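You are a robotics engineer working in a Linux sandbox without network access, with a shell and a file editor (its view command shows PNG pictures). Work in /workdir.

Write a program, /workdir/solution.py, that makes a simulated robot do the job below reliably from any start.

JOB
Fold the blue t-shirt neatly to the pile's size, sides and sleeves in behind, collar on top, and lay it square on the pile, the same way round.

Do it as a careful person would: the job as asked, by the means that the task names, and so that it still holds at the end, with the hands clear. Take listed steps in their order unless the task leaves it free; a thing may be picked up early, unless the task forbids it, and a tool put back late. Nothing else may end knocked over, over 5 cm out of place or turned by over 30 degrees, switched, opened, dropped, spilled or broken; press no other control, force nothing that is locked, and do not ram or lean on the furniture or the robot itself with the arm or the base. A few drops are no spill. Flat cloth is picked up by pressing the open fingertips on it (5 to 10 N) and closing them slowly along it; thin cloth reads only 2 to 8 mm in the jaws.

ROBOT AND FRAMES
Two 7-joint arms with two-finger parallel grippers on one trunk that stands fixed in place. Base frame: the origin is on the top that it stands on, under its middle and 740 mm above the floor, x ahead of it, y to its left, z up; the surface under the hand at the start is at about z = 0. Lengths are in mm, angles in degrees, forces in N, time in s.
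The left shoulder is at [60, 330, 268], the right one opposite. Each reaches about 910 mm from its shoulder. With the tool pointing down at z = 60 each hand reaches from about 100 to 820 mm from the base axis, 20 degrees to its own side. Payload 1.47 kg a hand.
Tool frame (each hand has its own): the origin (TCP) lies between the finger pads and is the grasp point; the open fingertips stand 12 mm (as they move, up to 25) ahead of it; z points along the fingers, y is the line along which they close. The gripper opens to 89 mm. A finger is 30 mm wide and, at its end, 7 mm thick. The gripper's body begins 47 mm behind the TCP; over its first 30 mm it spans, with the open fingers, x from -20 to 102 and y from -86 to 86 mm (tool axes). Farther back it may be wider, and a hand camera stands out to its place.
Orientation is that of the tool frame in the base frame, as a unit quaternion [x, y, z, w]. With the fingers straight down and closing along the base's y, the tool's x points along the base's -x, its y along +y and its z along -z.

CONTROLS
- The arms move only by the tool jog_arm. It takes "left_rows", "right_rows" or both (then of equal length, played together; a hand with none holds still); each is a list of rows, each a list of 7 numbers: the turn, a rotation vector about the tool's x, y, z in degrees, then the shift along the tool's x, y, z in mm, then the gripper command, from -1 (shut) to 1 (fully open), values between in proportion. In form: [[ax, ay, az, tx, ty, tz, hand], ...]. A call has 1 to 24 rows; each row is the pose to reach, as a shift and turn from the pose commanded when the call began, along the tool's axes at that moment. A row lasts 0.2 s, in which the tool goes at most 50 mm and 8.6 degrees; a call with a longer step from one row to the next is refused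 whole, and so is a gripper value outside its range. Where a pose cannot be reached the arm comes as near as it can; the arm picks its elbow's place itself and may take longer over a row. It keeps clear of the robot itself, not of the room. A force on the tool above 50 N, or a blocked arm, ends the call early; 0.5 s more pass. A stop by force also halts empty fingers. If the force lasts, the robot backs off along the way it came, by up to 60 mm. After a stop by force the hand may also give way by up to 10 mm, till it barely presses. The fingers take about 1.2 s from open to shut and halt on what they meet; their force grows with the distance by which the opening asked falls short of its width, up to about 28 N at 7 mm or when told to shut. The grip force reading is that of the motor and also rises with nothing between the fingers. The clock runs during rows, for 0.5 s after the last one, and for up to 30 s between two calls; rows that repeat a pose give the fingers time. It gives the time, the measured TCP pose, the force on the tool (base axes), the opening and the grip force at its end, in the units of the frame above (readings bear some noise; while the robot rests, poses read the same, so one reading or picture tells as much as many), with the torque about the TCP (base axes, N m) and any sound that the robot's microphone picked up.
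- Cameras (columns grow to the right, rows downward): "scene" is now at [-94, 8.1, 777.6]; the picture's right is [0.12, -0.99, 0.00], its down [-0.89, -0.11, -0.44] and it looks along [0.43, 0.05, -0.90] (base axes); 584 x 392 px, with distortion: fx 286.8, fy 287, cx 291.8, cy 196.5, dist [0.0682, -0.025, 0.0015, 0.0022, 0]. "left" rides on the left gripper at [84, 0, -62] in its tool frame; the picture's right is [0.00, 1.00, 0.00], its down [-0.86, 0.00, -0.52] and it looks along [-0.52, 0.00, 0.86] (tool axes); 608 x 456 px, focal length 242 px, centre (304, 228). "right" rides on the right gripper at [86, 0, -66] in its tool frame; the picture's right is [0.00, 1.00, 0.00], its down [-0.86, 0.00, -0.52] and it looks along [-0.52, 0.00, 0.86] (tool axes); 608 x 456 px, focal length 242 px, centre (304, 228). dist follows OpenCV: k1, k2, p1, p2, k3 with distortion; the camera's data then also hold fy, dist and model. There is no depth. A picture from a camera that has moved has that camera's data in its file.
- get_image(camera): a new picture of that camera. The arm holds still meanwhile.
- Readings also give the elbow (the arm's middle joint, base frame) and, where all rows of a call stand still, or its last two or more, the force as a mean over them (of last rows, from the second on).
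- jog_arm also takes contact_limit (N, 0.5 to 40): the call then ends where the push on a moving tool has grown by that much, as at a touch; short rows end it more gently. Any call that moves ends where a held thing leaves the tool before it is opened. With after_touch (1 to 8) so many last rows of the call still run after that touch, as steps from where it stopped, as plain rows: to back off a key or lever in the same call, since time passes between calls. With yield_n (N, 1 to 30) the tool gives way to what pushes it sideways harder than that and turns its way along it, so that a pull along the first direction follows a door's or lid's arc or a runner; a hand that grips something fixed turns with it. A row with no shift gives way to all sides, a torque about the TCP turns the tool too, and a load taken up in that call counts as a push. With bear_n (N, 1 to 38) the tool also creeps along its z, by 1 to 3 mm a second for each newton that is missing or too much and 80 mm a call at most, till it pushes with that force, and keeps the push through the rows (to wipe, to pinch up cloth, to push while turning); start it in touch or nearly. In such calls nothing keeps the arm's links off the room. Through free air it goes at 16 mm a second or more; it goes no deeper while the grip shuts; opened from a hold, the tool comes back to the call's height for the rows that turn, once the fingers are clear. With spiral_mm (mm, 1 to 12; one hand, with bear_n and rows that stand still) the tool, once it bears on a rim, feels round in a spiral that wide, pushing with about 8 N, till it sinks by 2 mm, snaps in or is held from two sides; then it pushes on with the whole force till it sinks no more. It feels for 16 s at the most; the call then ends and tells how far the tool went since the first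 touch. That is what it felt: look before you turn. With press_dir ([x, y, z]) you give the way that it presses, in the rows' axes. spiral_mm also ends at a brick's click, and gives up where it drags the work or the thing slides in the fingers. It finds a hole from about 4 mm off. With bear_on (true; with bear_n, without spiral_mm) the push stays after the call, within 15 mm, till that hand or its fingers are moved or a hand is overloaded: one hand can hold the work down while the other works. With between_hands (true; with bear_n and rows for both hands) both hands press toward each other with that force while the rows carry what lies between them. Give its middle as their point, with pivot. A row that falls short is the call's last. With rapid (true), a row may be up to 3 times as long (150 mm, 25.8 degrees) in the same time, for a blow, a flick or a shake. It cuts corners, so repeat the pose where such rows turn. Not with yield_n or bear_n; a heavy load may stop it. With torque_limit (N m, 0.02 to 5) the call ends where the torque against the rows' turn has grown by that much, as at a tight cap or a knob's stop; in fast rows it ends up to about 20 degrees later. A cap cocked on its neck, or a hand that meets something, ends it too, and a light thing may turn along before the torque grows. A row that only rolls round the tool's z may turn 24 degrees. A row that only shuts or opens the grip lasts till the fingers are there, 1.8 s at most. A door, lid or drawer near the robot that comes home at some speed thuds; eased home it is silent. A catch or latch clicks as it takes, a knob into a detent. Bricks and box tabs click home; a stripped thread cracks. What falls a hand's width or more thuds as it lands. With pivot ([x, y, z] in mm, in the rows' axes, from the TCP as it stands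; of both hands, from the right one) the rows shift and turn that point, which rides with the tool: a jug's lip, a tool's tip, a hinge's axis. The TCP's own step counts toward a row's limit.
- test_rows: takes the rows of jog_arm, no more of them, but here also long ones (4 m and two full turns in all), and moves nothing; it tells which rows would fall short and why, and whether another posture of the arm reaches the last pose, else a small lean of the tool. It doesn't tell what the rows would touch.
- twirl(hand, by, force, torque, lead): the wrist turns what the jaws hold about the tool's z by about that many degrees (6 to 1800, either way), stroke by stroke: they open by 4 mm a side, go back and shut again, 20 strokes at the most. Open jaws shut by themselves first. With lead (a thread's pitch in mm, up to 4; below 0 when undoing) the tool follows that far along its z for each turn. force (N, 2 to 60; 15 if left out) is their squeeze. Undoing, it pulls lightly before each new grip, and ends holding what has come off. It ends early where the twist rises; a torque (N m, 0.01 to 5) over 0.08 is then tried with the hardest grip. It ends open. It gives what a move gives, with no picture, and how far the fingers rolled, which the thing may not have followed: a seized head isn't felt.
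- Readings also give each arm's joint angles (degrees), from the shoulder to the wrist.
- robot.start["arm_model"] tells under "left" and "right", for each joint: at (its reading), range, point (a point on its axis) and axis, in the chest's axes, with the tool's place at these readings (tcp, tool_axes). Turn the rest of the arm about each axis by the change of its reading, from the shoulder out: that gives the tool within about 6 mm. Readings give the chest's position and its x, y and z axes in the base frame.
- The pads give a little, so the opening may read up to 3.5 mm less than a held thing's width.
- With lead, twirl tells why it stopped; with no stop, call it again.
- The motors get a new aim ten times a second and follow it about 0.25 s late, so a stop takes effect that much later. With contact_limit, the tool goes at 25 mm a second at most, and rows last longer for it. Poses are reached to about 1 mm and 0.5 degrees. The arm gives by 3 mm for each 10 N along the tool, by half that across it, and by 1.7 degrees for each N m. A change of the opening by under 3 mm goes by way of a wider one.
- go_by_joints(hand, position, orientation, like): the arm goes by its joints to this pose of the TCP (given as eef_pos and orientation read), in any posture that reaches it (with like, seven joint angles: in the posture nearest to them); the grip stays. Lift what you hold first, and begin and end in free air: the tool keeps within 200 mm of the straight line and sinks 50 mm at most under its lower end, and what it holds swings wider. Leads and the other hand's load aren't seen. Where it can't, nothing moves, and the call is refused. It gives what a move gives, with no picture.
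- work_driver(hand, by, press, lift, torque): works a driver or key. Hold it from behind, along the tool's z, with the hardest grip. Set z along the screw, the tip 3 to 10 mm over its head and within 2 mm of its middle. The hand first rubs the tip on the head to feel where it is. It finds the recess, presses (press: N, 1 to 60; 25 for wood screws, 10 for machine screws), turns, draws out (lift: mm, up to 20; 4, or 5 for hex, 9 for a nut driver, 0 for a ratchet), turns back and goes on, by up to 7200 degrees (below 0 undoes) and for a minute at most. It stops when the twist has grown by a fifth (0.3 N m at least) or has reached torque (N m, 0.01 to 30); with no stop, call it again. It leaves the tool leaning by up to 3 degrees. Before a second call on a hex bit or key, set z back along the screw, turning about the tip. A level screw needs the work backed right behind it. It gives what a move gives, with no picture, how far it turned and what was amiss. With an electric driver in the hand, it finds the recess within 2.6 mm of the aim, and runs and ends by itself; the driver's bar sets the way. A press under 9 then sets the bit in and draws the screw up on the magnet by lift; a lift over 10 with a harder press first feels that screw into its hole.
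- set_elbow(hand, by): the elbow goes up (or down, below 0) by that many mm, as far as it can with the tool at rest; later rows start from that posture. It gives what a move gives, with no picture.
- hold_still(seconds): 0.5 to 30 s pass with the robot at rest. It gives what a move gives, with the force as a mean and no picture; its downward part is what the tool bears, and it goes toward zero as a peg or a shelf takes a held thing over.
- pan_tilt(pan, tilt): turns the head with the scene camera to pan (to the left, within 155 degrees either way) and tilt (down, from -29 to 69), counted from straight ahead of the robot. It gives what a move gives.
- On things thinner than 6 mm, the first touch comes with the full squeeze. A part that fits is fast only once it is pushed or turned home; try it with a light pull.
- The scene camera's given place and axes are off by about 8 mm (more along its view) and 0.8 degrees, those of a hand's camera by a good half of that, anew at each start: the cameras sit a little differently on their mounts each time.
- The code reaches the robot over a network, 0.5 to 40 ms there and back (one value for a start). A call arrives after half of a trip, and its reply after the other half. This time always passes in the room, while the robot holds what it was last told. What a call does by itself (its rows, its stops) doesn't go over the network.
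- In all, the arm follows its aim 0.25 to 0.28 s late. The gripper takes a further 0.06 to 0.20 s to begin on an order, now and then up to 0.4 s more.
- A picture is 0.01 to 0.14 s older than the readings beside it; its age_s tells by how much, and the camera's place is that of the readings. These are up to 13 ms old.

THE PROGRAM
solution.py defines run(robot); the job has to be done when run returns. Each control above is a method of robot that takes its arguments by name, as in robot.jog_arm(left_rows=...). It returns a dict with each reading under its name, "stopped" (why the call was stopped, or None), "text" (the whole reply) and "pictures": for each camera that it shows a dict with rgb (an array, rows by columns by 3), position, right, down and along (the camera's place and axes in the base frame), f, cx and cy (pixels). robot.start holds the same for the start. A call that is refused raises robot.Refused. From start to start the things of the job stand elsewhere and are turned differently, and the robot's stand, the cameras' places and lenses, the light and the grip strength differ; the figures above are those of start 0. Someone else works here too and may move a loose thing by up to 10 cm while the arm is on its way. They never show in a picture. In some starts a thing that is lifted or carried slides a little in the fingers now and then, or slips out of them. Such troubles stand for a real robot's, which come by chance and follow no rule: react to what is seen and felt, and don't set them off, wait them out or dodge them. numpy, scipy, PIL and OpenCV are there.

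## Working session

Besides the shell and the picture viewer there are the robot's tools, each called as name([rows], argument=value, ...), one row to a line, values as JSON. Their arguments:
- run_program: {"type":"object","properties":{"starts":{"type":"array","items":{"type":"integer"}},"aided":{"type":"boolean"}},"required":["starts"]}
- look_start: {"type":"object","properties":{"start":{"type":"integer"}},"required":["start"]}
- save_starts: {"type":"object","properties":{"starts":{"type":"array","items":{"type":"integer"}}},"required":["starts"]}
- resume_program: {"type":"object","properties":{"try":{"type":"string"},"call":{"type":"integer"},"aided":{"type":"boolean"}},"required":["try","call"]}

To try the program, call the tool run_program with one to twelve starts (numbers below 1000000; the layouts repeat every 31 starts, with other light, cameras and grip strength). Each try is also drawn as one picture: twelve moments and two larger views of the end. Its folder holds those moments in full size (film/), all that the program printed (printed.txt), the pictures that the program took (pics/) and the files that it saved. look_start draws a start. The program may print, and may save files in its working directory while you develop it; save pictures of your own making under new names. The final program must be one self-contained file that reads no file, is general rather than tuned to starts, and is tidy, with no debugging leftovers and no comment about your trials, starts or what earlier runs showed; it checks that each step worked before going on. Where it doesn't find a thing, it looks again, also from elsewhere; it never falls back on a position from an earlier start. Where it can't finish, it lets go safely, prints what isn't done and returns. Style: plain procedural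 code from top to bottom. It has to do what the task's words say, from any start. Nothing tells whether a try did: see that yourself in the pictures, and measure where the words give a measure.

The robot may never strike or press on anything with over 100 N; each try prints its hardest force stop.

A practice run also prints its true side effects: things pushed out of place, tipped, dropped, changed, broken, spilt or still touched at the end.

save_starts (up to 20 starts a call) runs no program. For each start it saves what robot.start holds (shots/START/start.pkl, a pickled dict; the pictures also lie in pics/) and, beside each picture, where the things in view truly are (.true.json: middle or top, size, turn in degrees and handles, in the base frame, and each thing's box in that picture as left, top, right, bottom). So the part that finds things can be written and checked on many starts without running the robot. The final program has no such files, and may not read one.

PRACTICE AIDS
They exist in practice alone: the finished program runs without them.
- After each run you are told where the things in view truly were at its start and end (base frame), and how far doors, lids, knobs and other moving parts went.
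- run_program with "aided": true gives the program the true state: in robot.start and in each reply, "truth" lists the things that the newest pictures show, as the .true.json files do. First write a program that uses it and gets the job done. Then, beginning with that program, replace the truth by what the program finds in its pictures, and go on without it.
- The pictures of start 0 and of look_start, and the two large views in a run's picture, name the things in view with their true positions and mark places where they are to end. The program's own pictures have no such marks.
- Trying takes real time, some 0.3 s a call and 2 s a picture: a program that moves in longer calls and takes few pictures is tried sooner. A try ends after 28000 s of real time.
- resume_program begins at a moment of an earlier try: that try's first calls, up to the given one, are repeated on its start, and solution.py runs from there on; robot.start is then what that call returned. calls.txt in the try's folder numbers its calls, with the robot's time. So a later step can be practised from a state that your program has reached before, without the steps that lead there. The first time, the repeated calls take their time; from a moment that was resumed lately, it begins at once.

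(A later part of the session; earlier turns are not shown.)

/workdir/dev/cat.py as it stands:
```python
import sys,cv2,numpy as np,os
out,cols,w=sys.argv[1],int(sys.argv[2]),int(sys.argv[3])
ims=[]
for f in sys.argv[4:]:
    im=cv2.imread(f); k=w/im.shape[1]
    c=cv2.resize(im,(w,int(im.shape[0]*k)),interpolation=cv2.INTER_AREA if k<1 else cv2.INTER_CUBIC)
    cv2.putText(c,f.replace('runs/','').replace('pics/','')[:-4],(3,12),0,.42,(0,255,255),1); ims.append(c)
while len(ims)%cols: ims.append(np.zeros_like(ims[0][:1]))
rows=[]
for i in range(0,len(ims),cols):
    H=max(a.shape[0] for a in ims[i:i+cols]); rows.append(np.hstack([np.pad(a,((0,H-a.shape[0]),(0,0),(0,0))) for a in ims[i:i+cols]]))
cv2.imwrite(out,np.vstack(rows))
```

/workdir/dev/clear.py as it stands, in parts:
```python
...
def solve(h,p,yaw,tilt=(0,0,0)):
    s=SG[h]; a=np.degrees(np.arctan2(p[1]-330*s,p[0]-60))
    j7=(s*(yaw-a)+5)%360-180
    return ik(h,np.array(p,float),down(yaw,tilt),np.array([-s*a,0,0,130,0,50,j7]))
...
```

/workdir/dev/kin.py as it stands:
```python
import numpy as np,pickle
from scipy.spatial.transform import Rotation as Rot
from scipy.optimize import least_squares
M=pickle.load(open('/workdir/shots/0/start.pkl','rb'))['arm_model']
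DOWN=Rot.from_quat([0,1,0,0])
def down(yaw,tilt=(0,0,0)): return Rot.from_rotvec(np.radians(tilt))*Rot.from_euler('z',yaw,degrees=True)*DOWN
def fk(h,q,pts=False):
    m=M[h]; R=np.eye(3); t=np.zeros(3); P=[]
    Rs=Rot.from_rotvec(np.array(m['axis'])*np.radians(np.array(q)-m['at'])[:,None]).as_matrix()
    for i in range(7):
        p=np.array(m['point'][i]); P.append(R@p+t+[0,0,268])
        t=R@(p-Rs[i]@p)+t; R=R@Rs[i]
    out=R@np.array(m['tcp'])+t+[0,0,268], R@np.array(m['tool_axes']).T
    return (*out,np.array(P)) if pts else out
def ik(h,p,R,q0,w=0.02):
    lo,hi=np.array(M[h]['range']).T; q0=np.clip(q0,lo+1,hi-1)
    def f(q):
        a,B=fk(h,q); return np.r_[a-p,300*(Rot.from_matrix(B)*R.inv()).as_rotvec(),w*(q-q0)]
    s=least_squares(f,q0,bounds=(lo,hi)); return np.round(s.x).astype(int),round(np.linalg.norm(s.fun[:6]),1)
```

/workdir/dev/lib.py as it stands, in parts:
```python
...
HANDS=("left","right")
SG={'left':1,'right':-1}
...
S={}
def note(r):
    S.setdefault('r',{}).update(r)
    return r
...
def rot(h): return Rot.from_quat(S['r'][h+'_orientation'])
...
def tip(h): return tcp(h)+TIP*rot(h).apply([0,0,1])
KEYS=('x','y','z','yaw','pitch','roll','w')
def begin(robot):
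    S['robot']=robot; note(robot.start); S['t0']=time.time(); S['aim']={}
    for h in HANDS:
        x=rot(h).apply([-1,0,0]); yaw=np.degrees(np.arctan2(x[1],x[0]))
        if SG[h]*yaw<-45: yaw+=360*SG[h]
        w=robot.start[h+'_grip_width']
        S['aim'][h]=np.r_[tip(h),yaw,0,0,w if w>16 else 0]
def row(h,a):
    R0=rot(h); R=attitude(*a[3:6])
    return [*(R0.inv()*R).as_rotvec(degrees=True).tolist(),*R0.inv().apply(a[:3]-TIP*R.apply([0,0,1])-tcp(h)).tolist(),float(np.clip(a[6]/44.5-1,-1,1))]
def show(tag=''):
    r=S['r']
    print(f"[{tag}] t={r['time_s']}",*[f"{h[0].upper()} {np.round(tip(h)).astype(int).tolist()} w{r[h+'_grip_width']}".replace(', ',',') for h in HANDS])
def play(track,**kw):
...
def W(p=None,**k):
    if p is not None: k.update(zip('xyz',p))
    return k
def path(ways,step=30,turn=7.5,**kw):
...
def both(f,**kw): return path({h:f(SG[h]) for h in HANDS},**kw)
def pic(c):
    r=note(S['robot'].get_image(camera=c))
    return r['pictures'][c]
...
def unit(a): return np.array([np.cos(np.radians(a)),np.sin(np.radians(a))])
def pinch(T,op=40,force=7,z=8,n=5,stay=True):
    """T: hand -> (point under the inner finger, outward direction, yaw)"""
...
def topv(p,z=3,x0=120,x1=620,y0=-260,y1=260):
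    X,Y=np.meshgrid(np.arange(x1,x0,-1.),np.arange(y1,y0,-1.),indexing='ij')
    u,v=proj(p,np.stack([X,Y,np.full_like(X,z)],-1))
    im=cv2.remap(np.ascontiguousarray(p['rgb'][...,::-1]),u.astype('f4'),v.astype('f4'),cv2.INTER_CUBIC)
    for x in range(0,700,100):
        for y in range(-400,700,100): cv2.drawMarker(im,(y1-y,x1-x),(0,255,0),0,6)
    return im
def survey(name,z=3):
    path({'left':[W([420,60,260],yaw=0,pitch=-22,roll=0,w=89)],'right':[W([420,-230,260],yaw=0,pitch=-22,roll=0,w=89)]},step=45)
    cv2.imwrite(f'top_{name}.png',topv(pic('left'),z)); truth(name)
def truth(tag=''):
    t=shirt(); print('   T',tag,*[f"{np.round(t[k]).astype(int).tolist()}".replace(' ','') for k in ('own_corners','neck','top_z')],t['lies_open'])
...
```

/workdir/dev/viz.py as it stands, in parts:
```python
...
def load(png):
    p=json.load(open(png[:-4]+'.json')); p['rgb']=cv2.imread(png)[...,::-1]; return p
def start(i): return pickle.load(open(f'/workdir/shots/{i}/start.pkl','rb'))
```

View /workdir/m1.png

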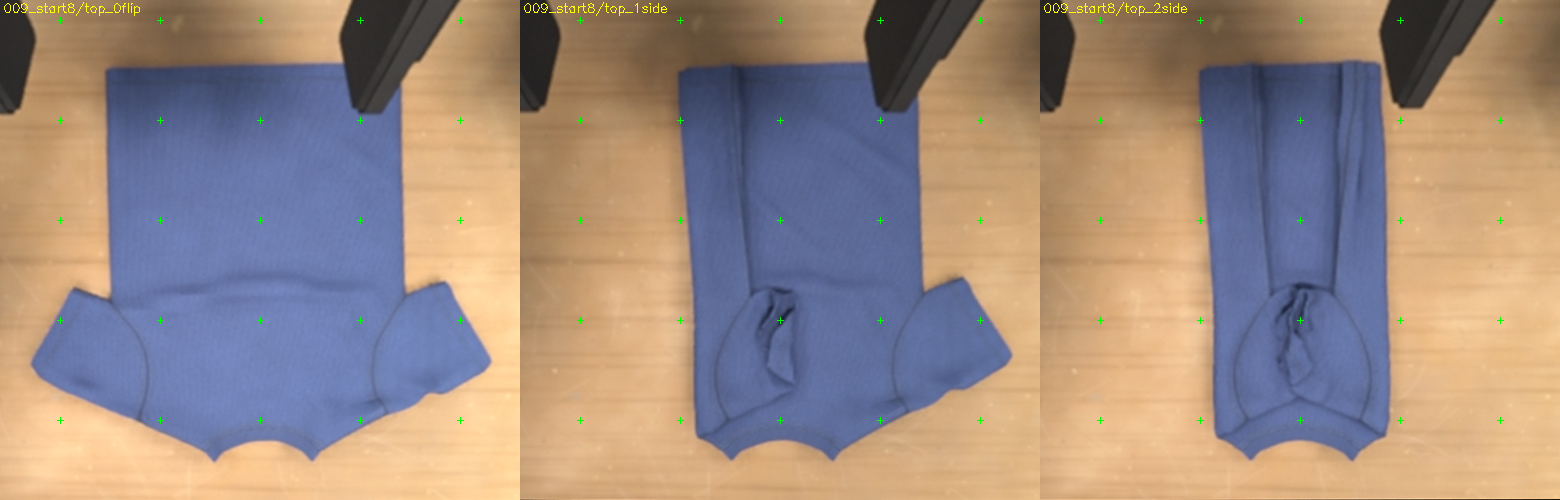

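View /workdir/start0/pics/000_scene.png

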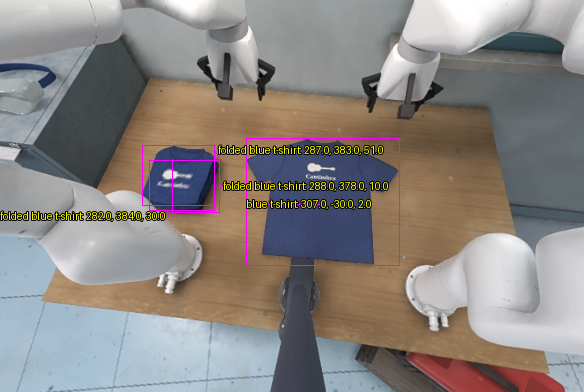

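```bash
cd /workdir; python - <<'E'
import re
s=open('dev/lib.py').read()
old=s[s.index("def begin(robot):"):s.index("def row(h,a):")]
new='''def measured(h):
    R=rot(h); z=R.apply([0,0,1]); ax=np.cross([0,0,-1],z); n=np.linalg.norm(ax)
    rv=ax/max(n,1e-9)*np.arctan2(n,-z[2])
    x=(Rot.from_rotvec(rv).inv()*R).apply([-1,0,0]); yaw=np.degrees(np.arctan2(x[1],x[0]))
    p=tip(h); s=SG[h]; g=np.degrees(np.arctan2(p[1]-330*s,p[0]-60))+s*(S['r'][h+'_joint angles'][6]+175)
    yaw+=360*round((g-yaw)/360)
    return np.r_[p,yaw,-np.degrees(rv[1]),np.degrees(rv[0])]
def begin(robot):
    S['robot']=robot; note(robot.start); S['t0']=time.time(); S['aim']={}
    if 'left_eef_pos' not in S['r']: note(robot.hold_still(seconds=0.5))
    for h in HANDS:
        w=S['r'][h+'_grip_width']
        S['aim'][h]=np.r_[measured(h),w if w>16 else 0]
'''
s=s.replace(old,new)
open('dev/lib.py','w').write(s)
E
cat > dev/e8.py <<'E'
def half(u=66,bite=35):
    hem=555; yc=-3; top=160
    x0=top+9+bite
    both(lambda s:[W([330,yc+190*s,200],pitch=0),W(yaw=270*s)],step=40,turn=8)
    both(lambda s:[W([x0,yc+u*s,100])],step=40)
    pinch({h:(np.array([x0,yc+u*SG[h]]),unit(180),270*SG[h]) for h in HANDS})
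    x1=hem-(x0-top)
    both(lambda s:[W([x0+(x1-x0)*(1-np.cos(f))/2,yc+u*s,2+90*np.sin(f)+16*f/np.pi]) for f in np.linspace(0,np.pi,15)[1:]],step=20); show('over')
    pic('scene'); truth('held')
    both(lambda s:[W(w=30,z=24),W(x=x1+35,z=40),W(z=120),W([480,190*s,220])],step=20)
    both(lambda s:[W(yaw=0)],turn=8)
def run(robot):
    begin(robot); print(S['aim'])
    half(); survey('3half',15)
E
cat dev/lib.py dev/e8.py > solution.py
python - <<'E'
import sys; sys.path.insert(0,'/workdir/dev')
from clear import *
for p in [(212,333),(212,383),(212,433),(212,483),(162,483)]:
  for pitch in (0,-10,-20):
    R=down(90,(0,-pitch,0)); t=np.array([*p,70.])-25*R.apply([0,0,1])
    print(p,pitch,solve('left',t,90,(0,-pitch,0)))
E
```

```text
(212, 333) 0 (array([  43, -104,  -59,  181,  -59,  103,  -47]), np.float64(0.3))
(212, 333) -10 (array([  0, -52,  -1, 178,  -1,  64, -90]), np.float64(0.0))
(212, 333) -20 (array([  0, -35,  -1, 170,  -1,  65, -90]), np.float64(0.0))
(212, 383) 0 (array([ 18, -89, -53, 181, -53,  88, -71]), np.float64(0.2))
(212, 383) -10 (array([ -17,  -49,    2,  177,   -2,   62, -105]), np.float64(0.0))
(212, 383) -20 (array([ -16,  -33,    4,  169,   -3,   64, -102]), np.float64(0.0))
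(212, 433) 0 (array([ -20,  -60,  -22,  181,  -22,   59, -110]), np.float64(0.1))
(212, 433) -10 (array([ -31,  -42,    3,  174,   -3,   57, -117]), np.float64(0.0))
(212, 433) -20 (array([ -30,  -29,    7,  166,   -6,   61, -111]), np.float64(0.0))
(212, 483) 0 (array([ -44,  -44,   -1,  176,   -1,   48, -134]), np.float64(0.0))
(212, 483) -10 (array([ -43,  -33,    5,  170,   -5,   52, -126]), np.float64(0.0))
(212, 483) -20 (array([ -42,  -23,    8,  162,   -9,   57, -118]), np.float64(0.0))
(162, 483) 0 (array([ -43,  -59,  -21,  181,  -21,   58, -132]), np.float64(0.1))
(162, 483) -10 (array([ -52,  -46,    6,  176,   -4,   56, -136]), np.float64(0.0))
(162, 483) -20 (array([ -50,  -34,   11,  170,   -8,   59, -127]), np.float64(0.0))
```

resume_program(try="009_start8", call=28, aided=true)

```text
start 8: the program ran to its end; ended at 103 s after 14 calls; force stops 0; side effects: none; picture: runs/012_start8/film.png
truly, at the start (base frame, mm): blue t-shirt middle [251.0, -33.0, 2.0], its own corners (two of the hem, then the upper outer ends) [[74.0, 150.0, 2.0], [23.0, -146.0, 3.0], [311.0, -277.0, 3.0], [389.0, 177.0, 3.0]], the middle of its top edge [428.0, -63.0, 2.0], 100% lying open; folded blue t-shirt middle [287.0, 383.0, 51.0], turned -90.0 degrees; folded blue t-shirt middle [282.0, 384.0, 30.0], turned -89.0 degrees; folded blue t-shirt middle [288.0, 378.0, 10.0], turned -91.0 degrees
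truly, at the end (base frame, mm): blue t-shirt middle [443.0, 2.0, 14.0], its own corners (two of the hem, then the upper outer ends) [[554.0, 46.0, 16.0], [553.0, -44.0, 20.0], [408.0, -14.0, 16.0], [418.0, 3.0, 5.0]], the middle of its top edge [527.0, 3.0, 6.0], 31% lying open; folded blue t-shirt middle [287.0, 383.0, 51.0], turned -90.0 degrees; folded blue t-shirt middle [282.0, 384.0, 30.0], turned -89.0 degrees; folded blue t-shirt middle [288.0, 378.0, 10.0], turned -91.0 degrees
{'left': array([ 4.21829590e+02,  6.13318552e+01,  2.60922624e+02,  2.33383708e-01,
       -2.20129961e+01, -1.60085981e-01,  8.87000000e+01]), 'right': array([ 419.7750957 , -227.2       ,  258.84462959,    0.        ,
        -22.1477423 ,    0.        ,   88.4       ])}
[pinch] t=83.3 L [204,61,4] w4.9 R [204,-68,4] w3.3
[over] t=89.9 L [510,61,16] w2.5 R [512,-69,18] w2.5
   T held [[554,46,16],[552,-46,21],[410,-13,18],[418,3,5]] [508,5,25] 45 0.29
   T 3half [[554,46,16],[553,-44,20],[408,-14,16],[418,3,5]] [527,3,6] 43 0.31
```

```bash
cd /workdir; ls runs/012_start8 runs/012_start8/film; cat runs/012_start8/calls.txt | tail -16
```

```text
runs/012_start8:
calls.txt
film
film.png
pics
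printed.txt
solution.py
top_3half.png

runs/012_start8/film:
00_0s.png
01_12s.png
02_19s.png
03_34s.png
04_44s.png
05_55s.png
06_63s.png
07_77s.png
08_83s.png
09_90s.png
10_98s.png
11_103s.png
27 68.0 s jog_arm
28 68.0 s get_image
29 72.5 s jog_arm
30 76.9 s jog_arm
31 78.8 s jog_arm
32 80.4 s jog_arm
33 81.4 s jog_arm
34 83.3 s jog_arm
35 86.7 s jog_arm
36 89.9 s jog_arm
37 89.9 s get_image
38 93.7 s jog_arm
39 97.6 s jog_arm
40 101.5 s jog_arm
41 102.9 s jog_arm
42 102.9 s get_image
```

View /workdir/runs/012_start8/film.png

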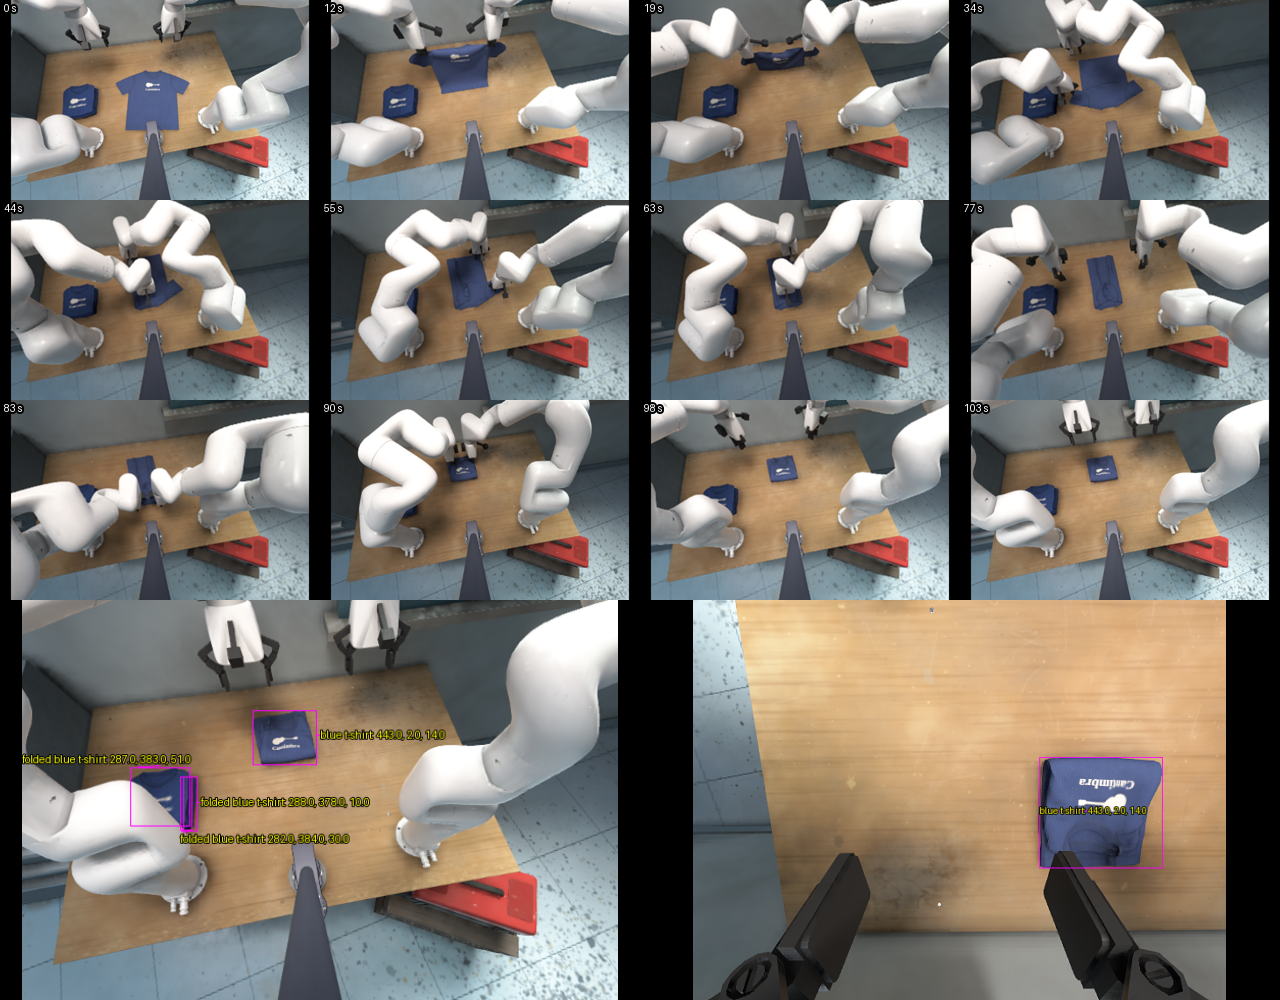

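View /workdir/runs/012_start8/top_3half.png

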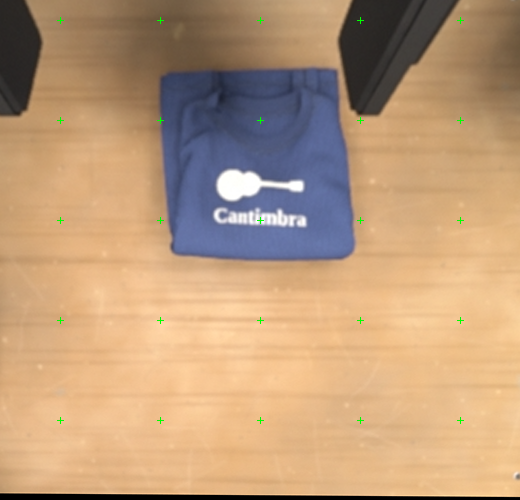

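```bash
cd /workdir; cat > dev/e9.py <<'E'
def look_pile(name,px,py):
    path({'left':[W([px+70,py,270],yaw=0,pitch=-22,roll=0,w=89)]},step=40,turn=8)
    p=pic('left'); cv2.imwrite(f'top_{name}.png',topv(p,80,px-200,px+200,py-200,py+200)); truth(name)
    print([ (t['name'],t['centre'],t.get('corners'),t.get('yaw')) for t in S['r']['truth']])
def run(robot):
    begin(robot)
    px,py=287,383
    xe,yc,bite=362,-3,35
    path({'right':[W([400,-330,250],pitch=0)],'left':[W([400,yc,150],yaw=90,pitch=0,w=50)]},step=40,turn=8)
    pinch({'left':(np.array([xe+bite,yc]),unit(180),90)},op=50,z=20)
    x0=xe+bite
    path({'left':[W([x0+10,yc,60]),W([x0+50,yc,140]),W([x0+110,yc,200]),W([x0+130,yc,290])]},step=20); show('up')
    note(robot.pan_tilt(pan=10,tilt=55)); pic('scene'); truth('hang')
    x1=px-100+bite
    path({'left':[W([px+170,py,290])]},step=25); pic('scene'); truth('hang')
    path({'left':[W([px+140,py,245]),W([px+60,py,200]),W([px-10,py,140],pitch=-5),W([x1,py,68],pitch=-12)]},step=15); show('down')
    pic('scene'); truth('down')
    path({'left':[W(w=50),W(w=50),W(z=130),W([px+40,py,220])]},step=15)
    look_pile('4pile',px,py)
E
cat dev/lib.py dev/e9.py > solution.py
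```

```text
(no output)
```

resume_program(try="012_start8", call=42, aided=true)

```text
start 8: the program ran to its end; ended at 134 s after 15 calls; force stops 0; side effects: none; picture: runs/013_start8/film.png
truly, at the start (base frame, mm): blue t-shirt middle [251.0, -33.0, 2.0], its own corners (two of the hem, then the upper outer ends) [[74.0, 150.0, 2.0], [23.0, -146.0, 3.0], [311.0, -277.0, 3.0], [389.0, 177.0, 3.0]], the middle of its top edge [428.0, -63.0, 2.0], 100% lying open; folded blue t-shirt middle [287.0, 383.0, 51.0], turned -90.0 degrees; folded blue t-shirt middle [282.0, 384.0, 30.0], turned -89.0 degrees; folded blue t-shirt middle [288.0, 378.0, 10.0], turned -91.0 degrees
truly, at the end (base frame, mm): blue t-shirt middle [300.0, 381.0, 73.0], its own corners (two of the hem, then the upper outer ends) [[429.0, 434.0, 24.0], [407.0, 317.0, 25.0], [273.0, 370.0, 69.0], [290.0, 387.0, 71.0]], the middle of its top edge [364.0, 369.0, 79.0], 28% lying open; folded blue t-shirt middle [287.0, 383.0, 51.0], turned -90.0 degrees; folded blue t-shirt middle [282.0, 384.0, 30.0], turned -89.0 degrees; folded blue t-shirt middle [288.0, 378.0, 10.0], turned -91.0 degrees; safety goggles middle [384.0, 755.0, 247.0], turned -90.0 degrees
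[pinch] t=110.8 L [398,-5,10] w4.4 R [400,-328,249] w88.4
[up] t=115.6 L [524,0,286] w4.4 R [400,-328,249] w88.4
   T hang [[524,45,64],[522,-56,78],[512,-11,237],[518,3,220]] [569,-5,146] 301 0.11
   T hang [[455,440,68],[452,332,81],[448,369,241],[455,384,224]] [505,374,150] 306 0.11
[down] t=126.6 L [226,383,70] w4.4 R [400,-328,249] w88.4
   T down [[429,434,25],[407,315,27],[272,371,66],[289,388,71]] [363,366,82] 101 0.27
   T 4pile [[429,434,24],[407,317,25],[273,370,69],[290,387,71]] [364,369,79] 102 0.28
[('blue t-shirt', [300.0, 381.0, 73.0], [[235.0, 467.0, 73.0], [216.0, 305.0, 68.0], [407.0, 317.0, 25.0], [422.0, 442.0, 19.0]], None), ('folded blue t-shirt', [287.0, 383.0, 51.0], None, -90.0), ('folded blue t-shirt', [282.0, 384.0, 30.0], None, -89.0), ('folded blue t-shirt', [288.0, 378.0, 10.0], None, -91.0), ('safety goggles', [384.0, 755.0, 247.0], None, -90.0)]
```

```bash
cd /workdir; ls runs/013_start8/pics; python dev/cat.py m1.png 3 580 runs/013_start8/pics/0[5-9]*_scene.png runs/013_start8/pics/0[5-9]*_left.png runs/013_start8/top_4pile.png
```

```text
060_left.json
060_left.png
069_scene.json
069_scene.png
071_scene.json
071_scene.png
074_scene.json
074_scene.png
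078_left.json
078_left.png
```

View /workdir/m1.png

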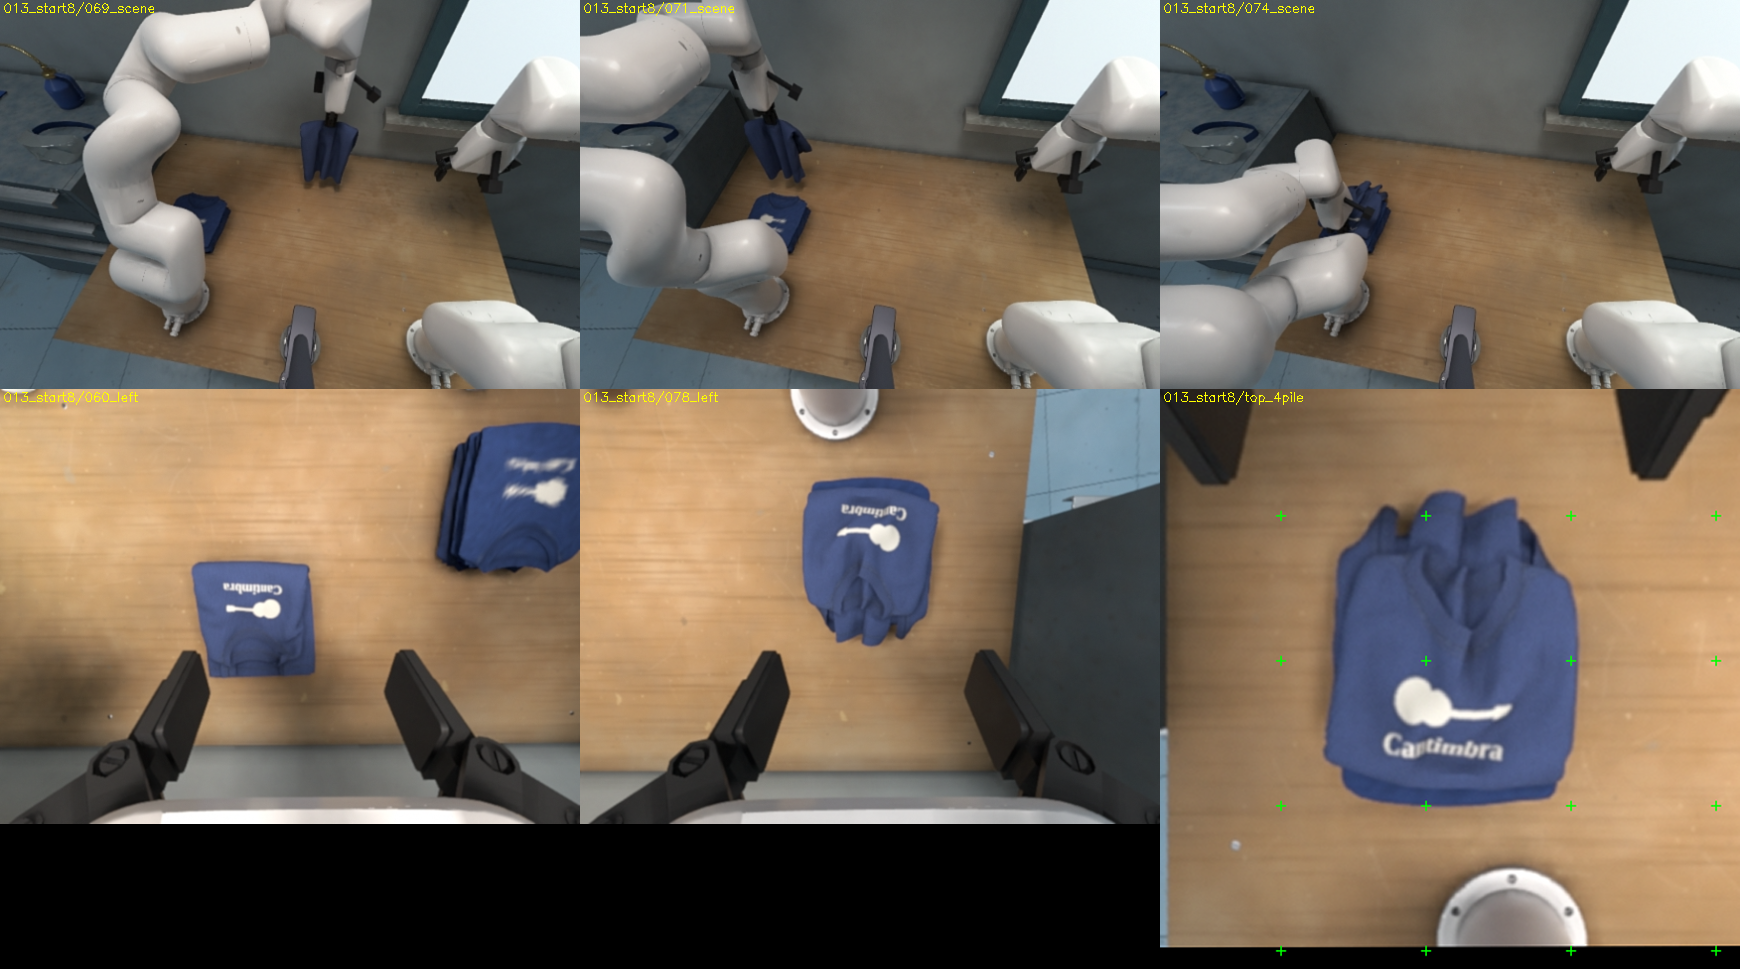

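```bash
cd /workdir; cat > dev/e10.py <<'E'
def look_pile(name,px,py):
    path({'left':[W([px+70,py,270],yaw=0,pitch=-22,roll=0,w=89)]},step=40,turn=8)
    p=pic('left'); cv2.imwrite(f'top_{name}.png',topv(p,80,px-200,px+200,py-200,py+200)); truth(name)
    print([ (t['centre'],t.get('corners')) for t in S['r']['truth']][0])
def run(robot):
    begin(robot)
    px,py=287,383
    xg,edge,bite,op,tilt=510,{1:98,-1:-78},32,46,15
    yc=(edge[1]+edge[-1])/2
    both(lambda s:[W([xg,edge[s]-s*(bite-op/2)+25*s,110],pitch=0,roll=-s*tilt,w=op),W([xg,edge[s]-s*(bite-op/2),45]),W(z=14)],step=30)
    play({h:[S['aim'][h]]*3 for h in HANDS},bear_n=7); show('touch')
    play({h:[S['aim'][h]-np.r_[0,SG[h]*op/2*k,0,0,0,0,op*k] for k in [.2,.4,.6,.8,1,1,1]] for h in HANDS},bear_n=7); show('pinch')
    d=(edge[1]-edge[-1])/2-bite+2
    both(lambda s:[W([xg-10,yc+d*s,60]),W([xg-60,yc+d*s,150]),W([xg-130,yc+d*s,200]),W([xg-160,yc+d*s,260])],step=20); show('up')
    note(robot.pan_tilt(pan=10,tilt=55)); pic('scene'); truth('hang')
    both(lambda s:[W([px-20,py+d*s,260],roll=-15 if s==1 else 25)],step=25); pic('scene'); truth('hang')
    x1=px+100-45
    both(lambda s:[W([px-75,py+d*s,235]),W([px-65,py+d*s,205]),W([px-15,py+d*s,160]),W([x1-15,py+d*s,110]),W([x1,py+d*s,72])],step=15); show('down')
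    pic('scene'); truth('down')
    both(lambda s:[W(w=40,y=py+(d+15)*s),W(w=40),W(y=py+(d+30)*s,z=130)],step=15)
    path({'right':[W([400,0,250],roll=0)]},step=40)
    look_pile('4pile',px,py)
E
cat dev/lib.py dev/e10.py > solution.py
```

```text
(no output)
```

resume_program(try="012_start8", call=42, aided=true)

```text
start 8: the program ran to its end; ended at 129 s after 14 calls; force stops 0; side effects: none; picture: runs/014_start8/film.png
truly, at the start (base frame, mm): blue t-shirt middle [251.0, -33.0, 2.0], its own corners (two of the hem, then the upper outer ends) [[74.0, 150.0, 2.0], [23.0, -146.0, 3.0], [311.0, -277.0, 3.0], [389.0, 177.0, 3.0]], the middle of its top edge [428.0, -63.0, 2.0], 100% lying open; folded blue t-shirt middle [287.0, 383.0, 51.0], turned -90.0 degrees; folded blue t-shirt middle [282.0, 384.0, 30.0], turned -89.0 degrees; folded blue t-shirt middle [288.0, 378.0, 10.0], turned -91.0 degrees
truly, at the end (base frame, mm): blue t-shirt middle [277.0, 373.0, 75.0], its own corners (two of the hem, then the upper outer ends) [[388.0, 430.0, 75.0], [386.0, 326.0, 73.0], [252.0, 349.0, 71.0], [255.0, 377.0, 66.0]], the middle of its top edge [358.0, 372.0, 67.0], 29% lying open; folded blue t-shirt middle [287.0, 383.0, 51.0], turned -90.0 degrees; folded blue t-shirt middle [282.0, 384.0, 30.0], turned -89.0 degrees; folded blue t-shirt middle [288.0, 378.0, 10.0], turned -91.0 degrees; safety goggles middle [384.0, 755.0, 247.0], turned -90.0 degrees
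[touch] t=107.1 L [509,86,6] w46.0 R [509,-67,6] w45.7
[pinch] t=109.2 L [512,62,7] w6.4 R [510,-41,6] w9.1
[up] t=113.3 L [347,67,257] w6.4 R [348,-47,255] w8.8
   T hang [[395,53,251],[389,-38,259],[291,-18,197],[308,4,198]] [364,0,237] 283 0.2
   T hang [[316,429,257],[309,333,266],[214,354,202],[230,378,203]] [284,374,245] 288 0.2
[down] t=123.1 L [343,443,70] w6.4 R [342,324,71] w8.7
   T down [[387,430,76],[383,331,76],[253,350,72],[255,377,66]] [357,373,67] 105 0.27
   T 4pile [[388,430,75],[386,326,73],[252,349,71],[255,377,66]] [358,372,67] 105 0.29
([277.0, 373.0, 75.0], [[379.0, 466.0, 76.0], [205.0, 458.0, 79.0], [205.0, 283.0, 84.0], [389.0, 294.0, 64.0]])
```

```bash
cd /workdir; python dev/cat.py m1.png 3 540 runs/014_start8/pics/0[5-9]*_scene.png runs/014_start8/pics/0[7-9]*_left.png runs/014_start8/top_4pile.png
```

```text
(no output)
```

View /workdir/m1.png

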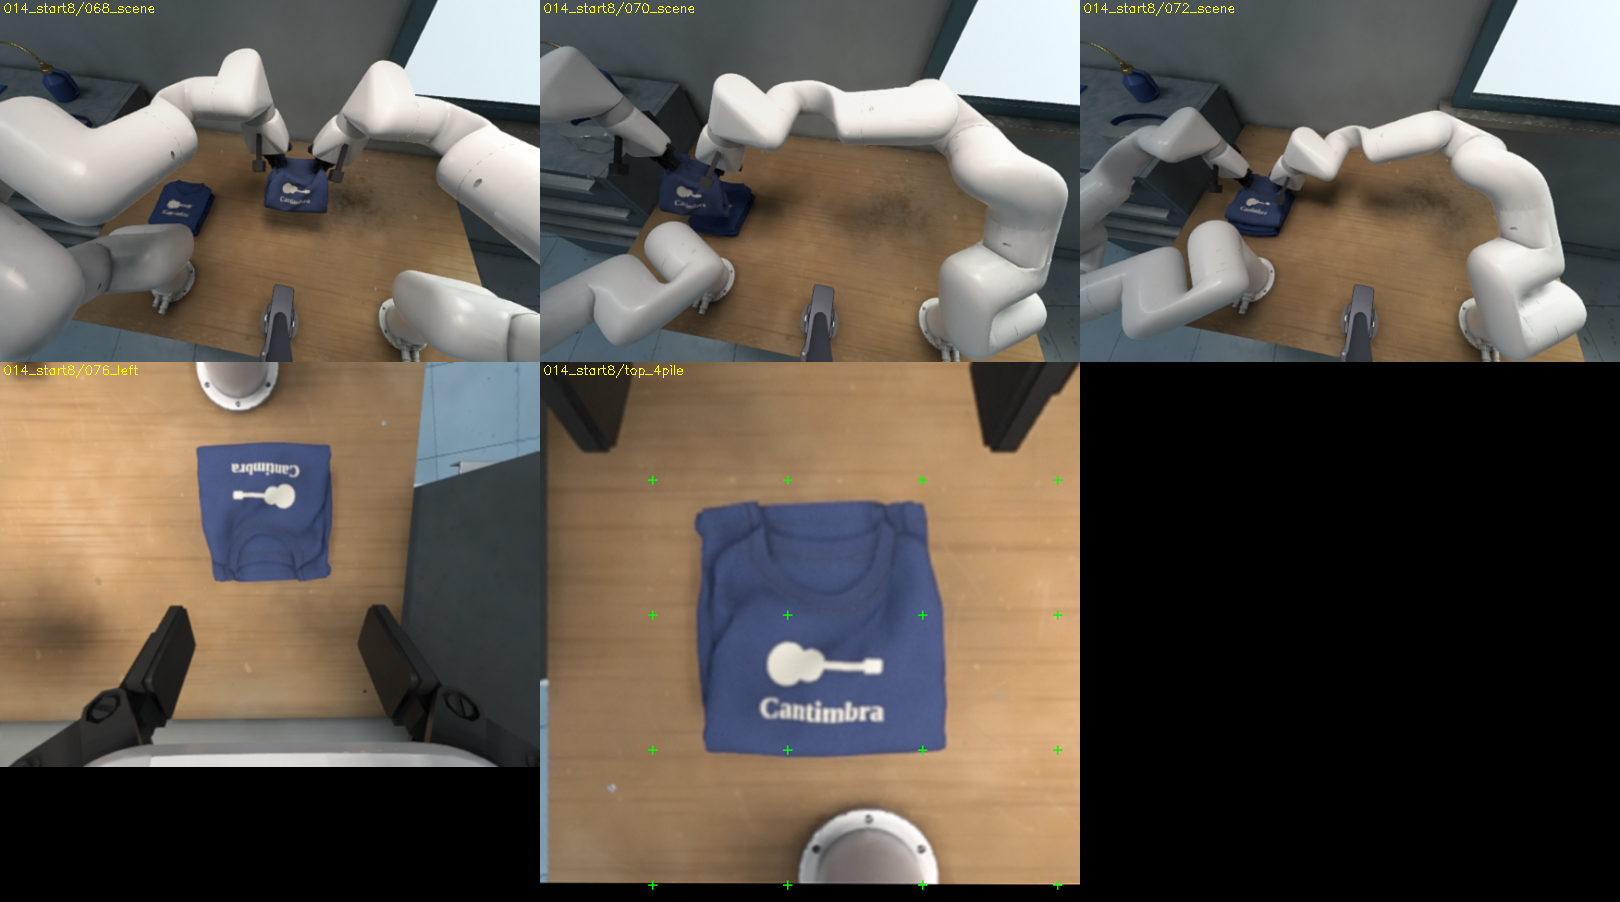

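```bash
cd /workdir; cat > dev/c1.py <<'E'
import sys; sys.path.insert(0,'/workdir/dev')
from viz import *
ims=[]
for i in range(40):
    st=start(i); out=[]
    for c in ('left','right'):
        p=st['pictures'][c]; im=p['rgb'].astype(float)
        q=(im[...,2]-im[...,0])/(im[...,2]+im[...,0]+10)
        fing=np.r_[im[340:360,150:170].reshape(-1,3),im[340:360,440:460].reshape(-1,3)]
        f=np.median(fing,0); b=q[:300][q[:300]>.15]; w=q[:300][q[:300]<-.12]
        out.append(f"{c[0]} f{p['f']:.0f} {p.get('dist')} blue {np.percentile(b,[10,50]).round(2)} wood {np.percentile(w,[50,90]).round(2)} fing {f.astype(int)}")
    if i%3==0: print(i,*out)
for s in (5,7,14):
    V,T=pickle.load(open(f'runs/011_start{s}/views.pkl','rb'))
    ims.append(np.hstack([cv2.resize(np.ascontiguousarray(V[k][1]['rgb'][...,::-1]),(456,342)) for k in (2,5,6,7)]))
cv2.imwrite('m1.png',np.vstack(ims))
E
python dev/c1.py
```

```text
0 l f242 None blue [0.25 0.27] wood [-0.23 -0.21] fing [50 49 50] r f242 None blue [0.23 0.25] wood [-0.25 -0.22] fing [48 45 45]
3 l f242 None blue [0.26 0.28] wood [-0.21 -0.18] fing [38 37 39] r f242 None blue [0.31 0.33] wood [-0.16 -0.14] fing [22 24 26]
6 l f242 None blue [0.15 0.16] wood [-0.34 -0.3 ] fing [28 24 21] r f242 None blue [0.23 0.25] wood [-0.24 -0.21] fing [29 29 29]
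9 l f242 None blue [0.2  0.22] wood [-0.26 -0.23] fing [39 36 34] r f242 None blue [0.22 0.23] wood [-0.23 -0.18] fing [55 52 52]
12 l f242 None blue [0.21 0.22] wood [-0.27 -0.23] fing [36 36 33] r f242 None blue [0.23 0.24] wood [-0.25 -0.21] fing [34 33 32]
15 l f242 None blue [0.26 0.28] wood [-0.23 -0.2 ] fing [37 35 35] r f242 None blue [0.24 0.25] wood [-0.24 -0.22] fing [39 36 35]
18 l f242 None blue [0.18 0.19] wood [-0.28 -0.2 ] fing [46 42 40] r f242 None blue [0.21 0.23] wood [-0.21 -0.14] fing [66 60 58]
21 l f242 None blue [0.22 0.24] wood [-0.26 -0.22] fing [26 25 24] r f242 None blue [0.21 0.24] wood [-0.25 -0.21] fing [32 31 28]
24 l f242 None blue [0.29 0.31] wood [-0.18 -0.16] fing [22 22 25] r f242 None blue [0.28 0.3 ] wood [-0.18 -0.15] fing [39 40 41]
27 l f242 None blue [0.21 0.24] wood [-0.27 -0.23] fing [36 35 33] r f242 None blue [0.25 0.27] wood [-0.23 -0.2 ] fing [40 41 40]
30 l f242 None blue [0.26 0.28] wood [-0.21 -0.15] fing [35 36 35] r f242 None blue [0.31 0.32] wood [-0.17 -0.14] fing [21 23 23]
33 l f242 None blue [0.19 0.21] wood [-0.29 -0.26] fing [37 35 31] r f242 None blue [0.21 0.23] wood [-0.25 -0.23] fing [49 48 45]
36 l f242 None blue [0.25 0.26] wood [-0.24 -0.21] fing [47 48 48] r f242 None blue [0.26 0.27] wood [-0.23 -0.2 ] fing [39 39 38]
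39 l f242 None blue [0.28 0.3 ] wood [-0.22 -0.18] fing [26 26 26] r f242 None blue [0.24 0.26] wood [-0.23 -0.2 ] fing [35 35 34]
```

View /workdir/m1.png

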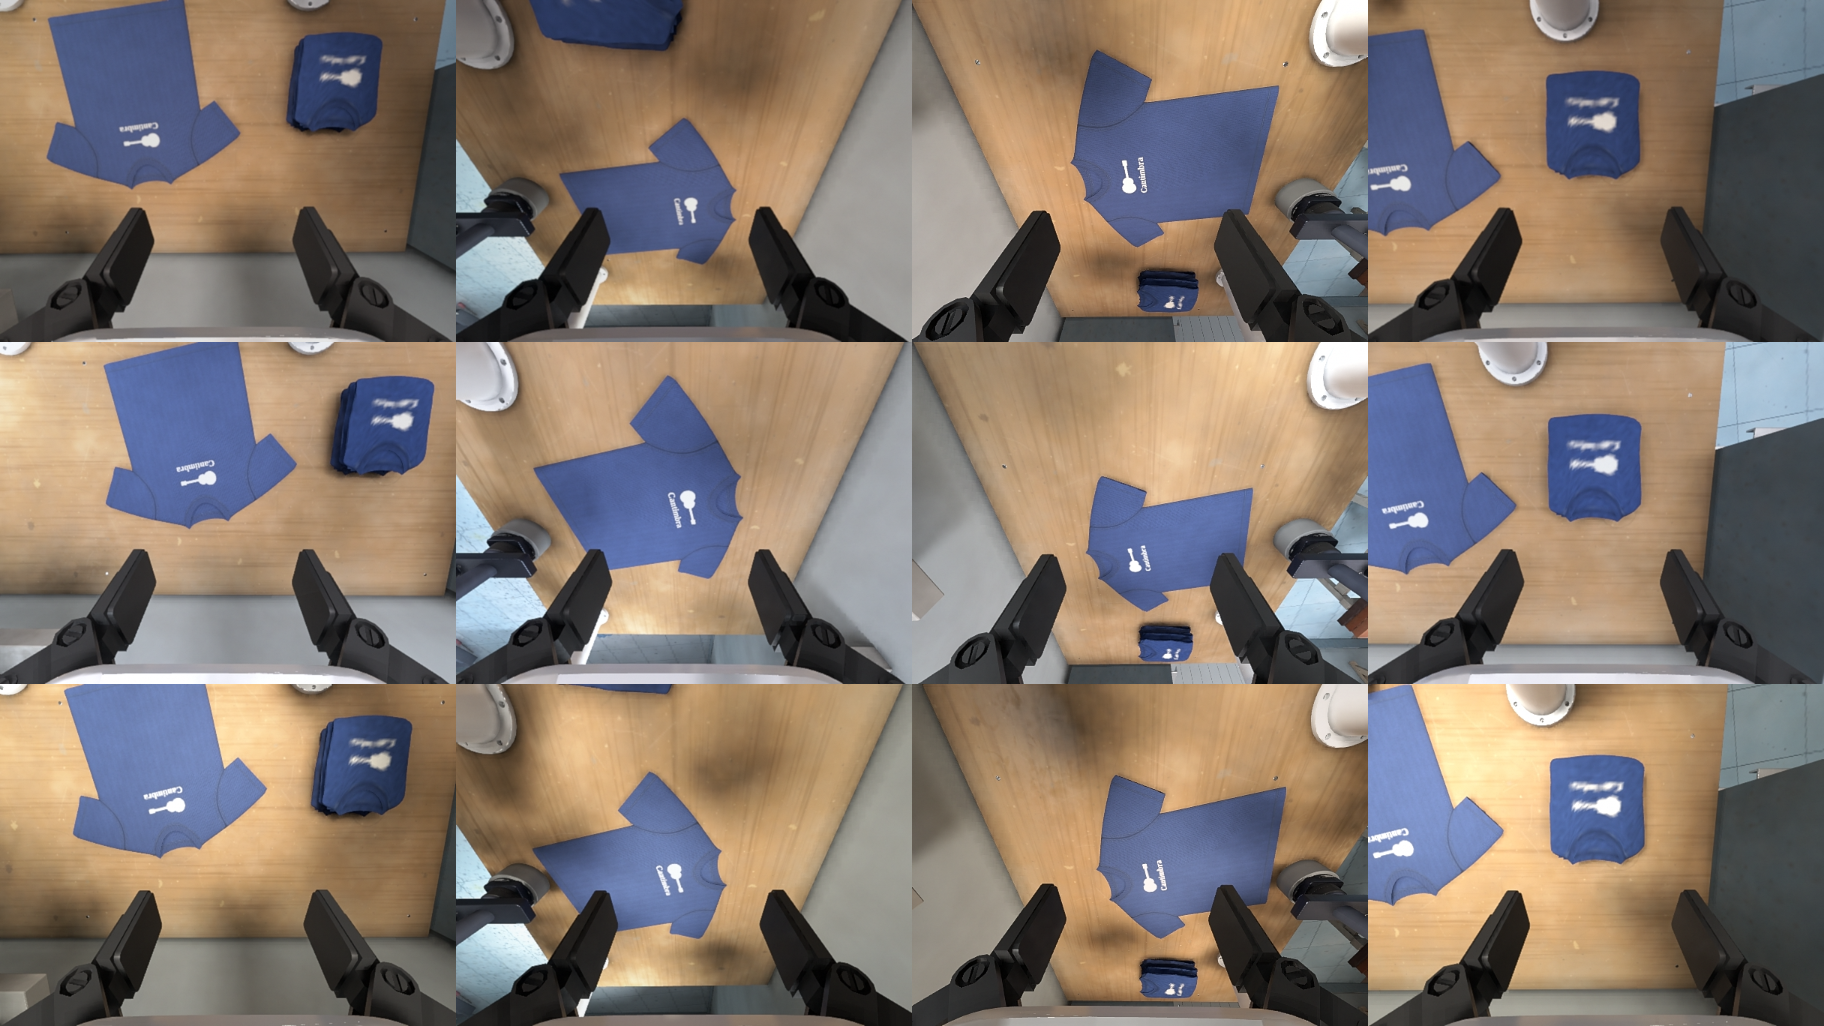

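```bash
cd /workdir; python - <<'E'
import sys; sys.path.insert(0,'dev')
from viz import *
for i in range(31):
    s=start(i)
    print(i,*[f"{np.round(s[h+'_eef_pos']).astype(int).tolist()} {np.round(s[h+'_joint angles']).astype(int).tolist()}".replace(' ','') for h in ('left','right')], s['left_orientation'] if s['left_orientation']!=[0,1,0,0] else '', s['right_orientation'] if s['right_orientation']!=[0,1,0,0] else '')
print({k:v for k,v in s['pictures']['left'].items() if k!='rgb'})
print(s['arm_model']['left']['range'])
E
```

```text
0 [420,195,259][38,-18,-16,130,-5,68,-155] [431,-169,241][83,-23,-53,128,-20,68,-140]  
1 [437,234,261][78,-31,-53,127,-25,74,-144] [364,-146,327][61,-27,-23,124,-10,81,-138]  
2 [438,149,270][40,-11,-13,122,-3,69,-152] [409,-216,290][79,-36,-48,127,-26,80,-138]  [0.0, 1.0, 0.0, 0.001]
3 [435,159,295][40,-13,-14,120,-3,74,-153] [419,-197,249][81,-30,-51,130,-24,72,-138]  
4 [442,139,289][40,-10,-13,118,-2,72,-151] [366,-140,320][62,-26,-24,124,-10,80,-138]  
5 [408,218,252][37,-22,-17,134,-7,68,-156] [360,-154,340][59,-28,-22,123,-10,84,-139]  
6 [448,234,259][79,-28,-55,126,-24,72,-146] [355,-165,322][60,-31,-24,127,-12,82,-139]  
7 [423,482,270][-61,-20,34,126,11,71,147] [463,1,243][28,10,12,103,-2,68,-139]  
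8 [423,187,292][72,-24,-42,123,-17,76,-144] [432,-166,266][83,-23,-51,124,-19,72,-140]  
9 [466,227,253][81,-22,-59,123,-20,70,-149] [372,-121,315][49,-21,-12,123,-4,78,-142]  
10 [383,429,297][-37,-29,16,132,8,77,155] [389,-42,335][37,-8,4,108,0,80,-139]  
11 [448,115,275][32,-6,-3,116,0,70,-151] [388,-252,281][74,-43,-45,132,-29,82,-138]  
12 [427,178,300][39,-16,-15,121,-4,75,-154] [439,-145,260][84,-17,-52,122,-15,69,-142]  
13 [362,149,337][62,-27,-24,122,-11,83,-138] [423,-188,292][81,-29,-49,123,-22,78,-139]  
14 [450,268,300][72,-29,-51,121,-22,79,-151] [446,-122,241][37,-6,-8,122,-1,65,-151]  
15 [356,164,326][62,-31,-25,126,-12,82,-138] [412,-211,256][79,-34,-50,131,-26,74,-138]  
16 [399,234,275][75,-38,-46,131,-27,79,-139] [504,-88,234][7,7,23,108,-3,66,-149]  
17 [366,284,342][44,-37,-24,128,-14,87,-155] [532,-26,316][14,18,24,81,-7,82,-142] [0.0, 1.0, -0.001, 0.0] [0.001, 1.0, -0.001, 0.001]
18 [351,175,329][62,-33,-25,127,-13,84,-138] [429,-173,277][82,-25,-50,123,-20,74,-140]  
19 [444,402,300][-69,-28,47,122,20,78,151] [461,40,265][36,14,7,94,-2,72,-136]  
20 [365,142,331][61,-26,-23,123,-10,82,-138] [367,-138,305][57,-25,-20,126,-9,77,-140]  
21 [427,179,289][39,-16,-15,123,-4,73,-154] [540,-281,233][107,-32,-88,112,-33,73,-149]  [0.001, 1.0, 0.0, 0.001]
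22 [459,228,238][82,-25,-60,126,-23,68,-147] [435,-156,242][84,-20,-53,126,-17,67,-141]  
23 [415,205,264][38,-20,-16,130,-6,69,-155] [418,-199,265][80,-31,-50,128,-24,74,-138]  
24 [413,208,262][38,-21,-16,131,-6,69,-156] [438,-151,252][84,-18,-52,124,-16,68,-142]  
25 [442,138,253][40,-9,-12,122,-2,66,-152] [423,-271,249][75,-38,-53,132,-31,76,-143]  
26 [437,153,292][40,-12,-13,119,-3,73,-152] [418,-198,241][81,-30,-52,131,-25,70,-138]  
27 [439,148,285][40,-12,-13,120,-3,72,-152] [359,-157,323][61,-29,-24,126,-11,81,-138]  
28 [360,153,323][62,-28,-24,126,-11,81,-138] [439,-147,249][84,-17,-52,124,-15,68,-142]  
29 [448,219,264][78,-26,-54,125,-22,72,-146] [434,-160,234][83,-20,-54,127,-17,66,-141]  
30 [374,117,301][60,-21,-22,124,-8,76,-138] [368,-132,307][54,-23,-18,126,-7,77,-141]  
{'position': array([287. , 116.7, 367.2]), 'right': array([ 4.e-04,  1.e+00, -2.e-04]), 'down': array([ 8.565e-01, -3.000e-04,  5.161e-01]), 'along': array([ 5.161e-01, -5.000e-04, -8.565e-01]), 'f': 242.1, 'cx': 304.0, 'cy': 228.0, 'age_s': 0.042}
[[-175.0, 175.0], [-116.0, 118.0], [-175.0, 175.0], [-3.0, 181.0], [-175.0, 175.0], [-95.0, 178.0], [-175.0, 175.0]]
```

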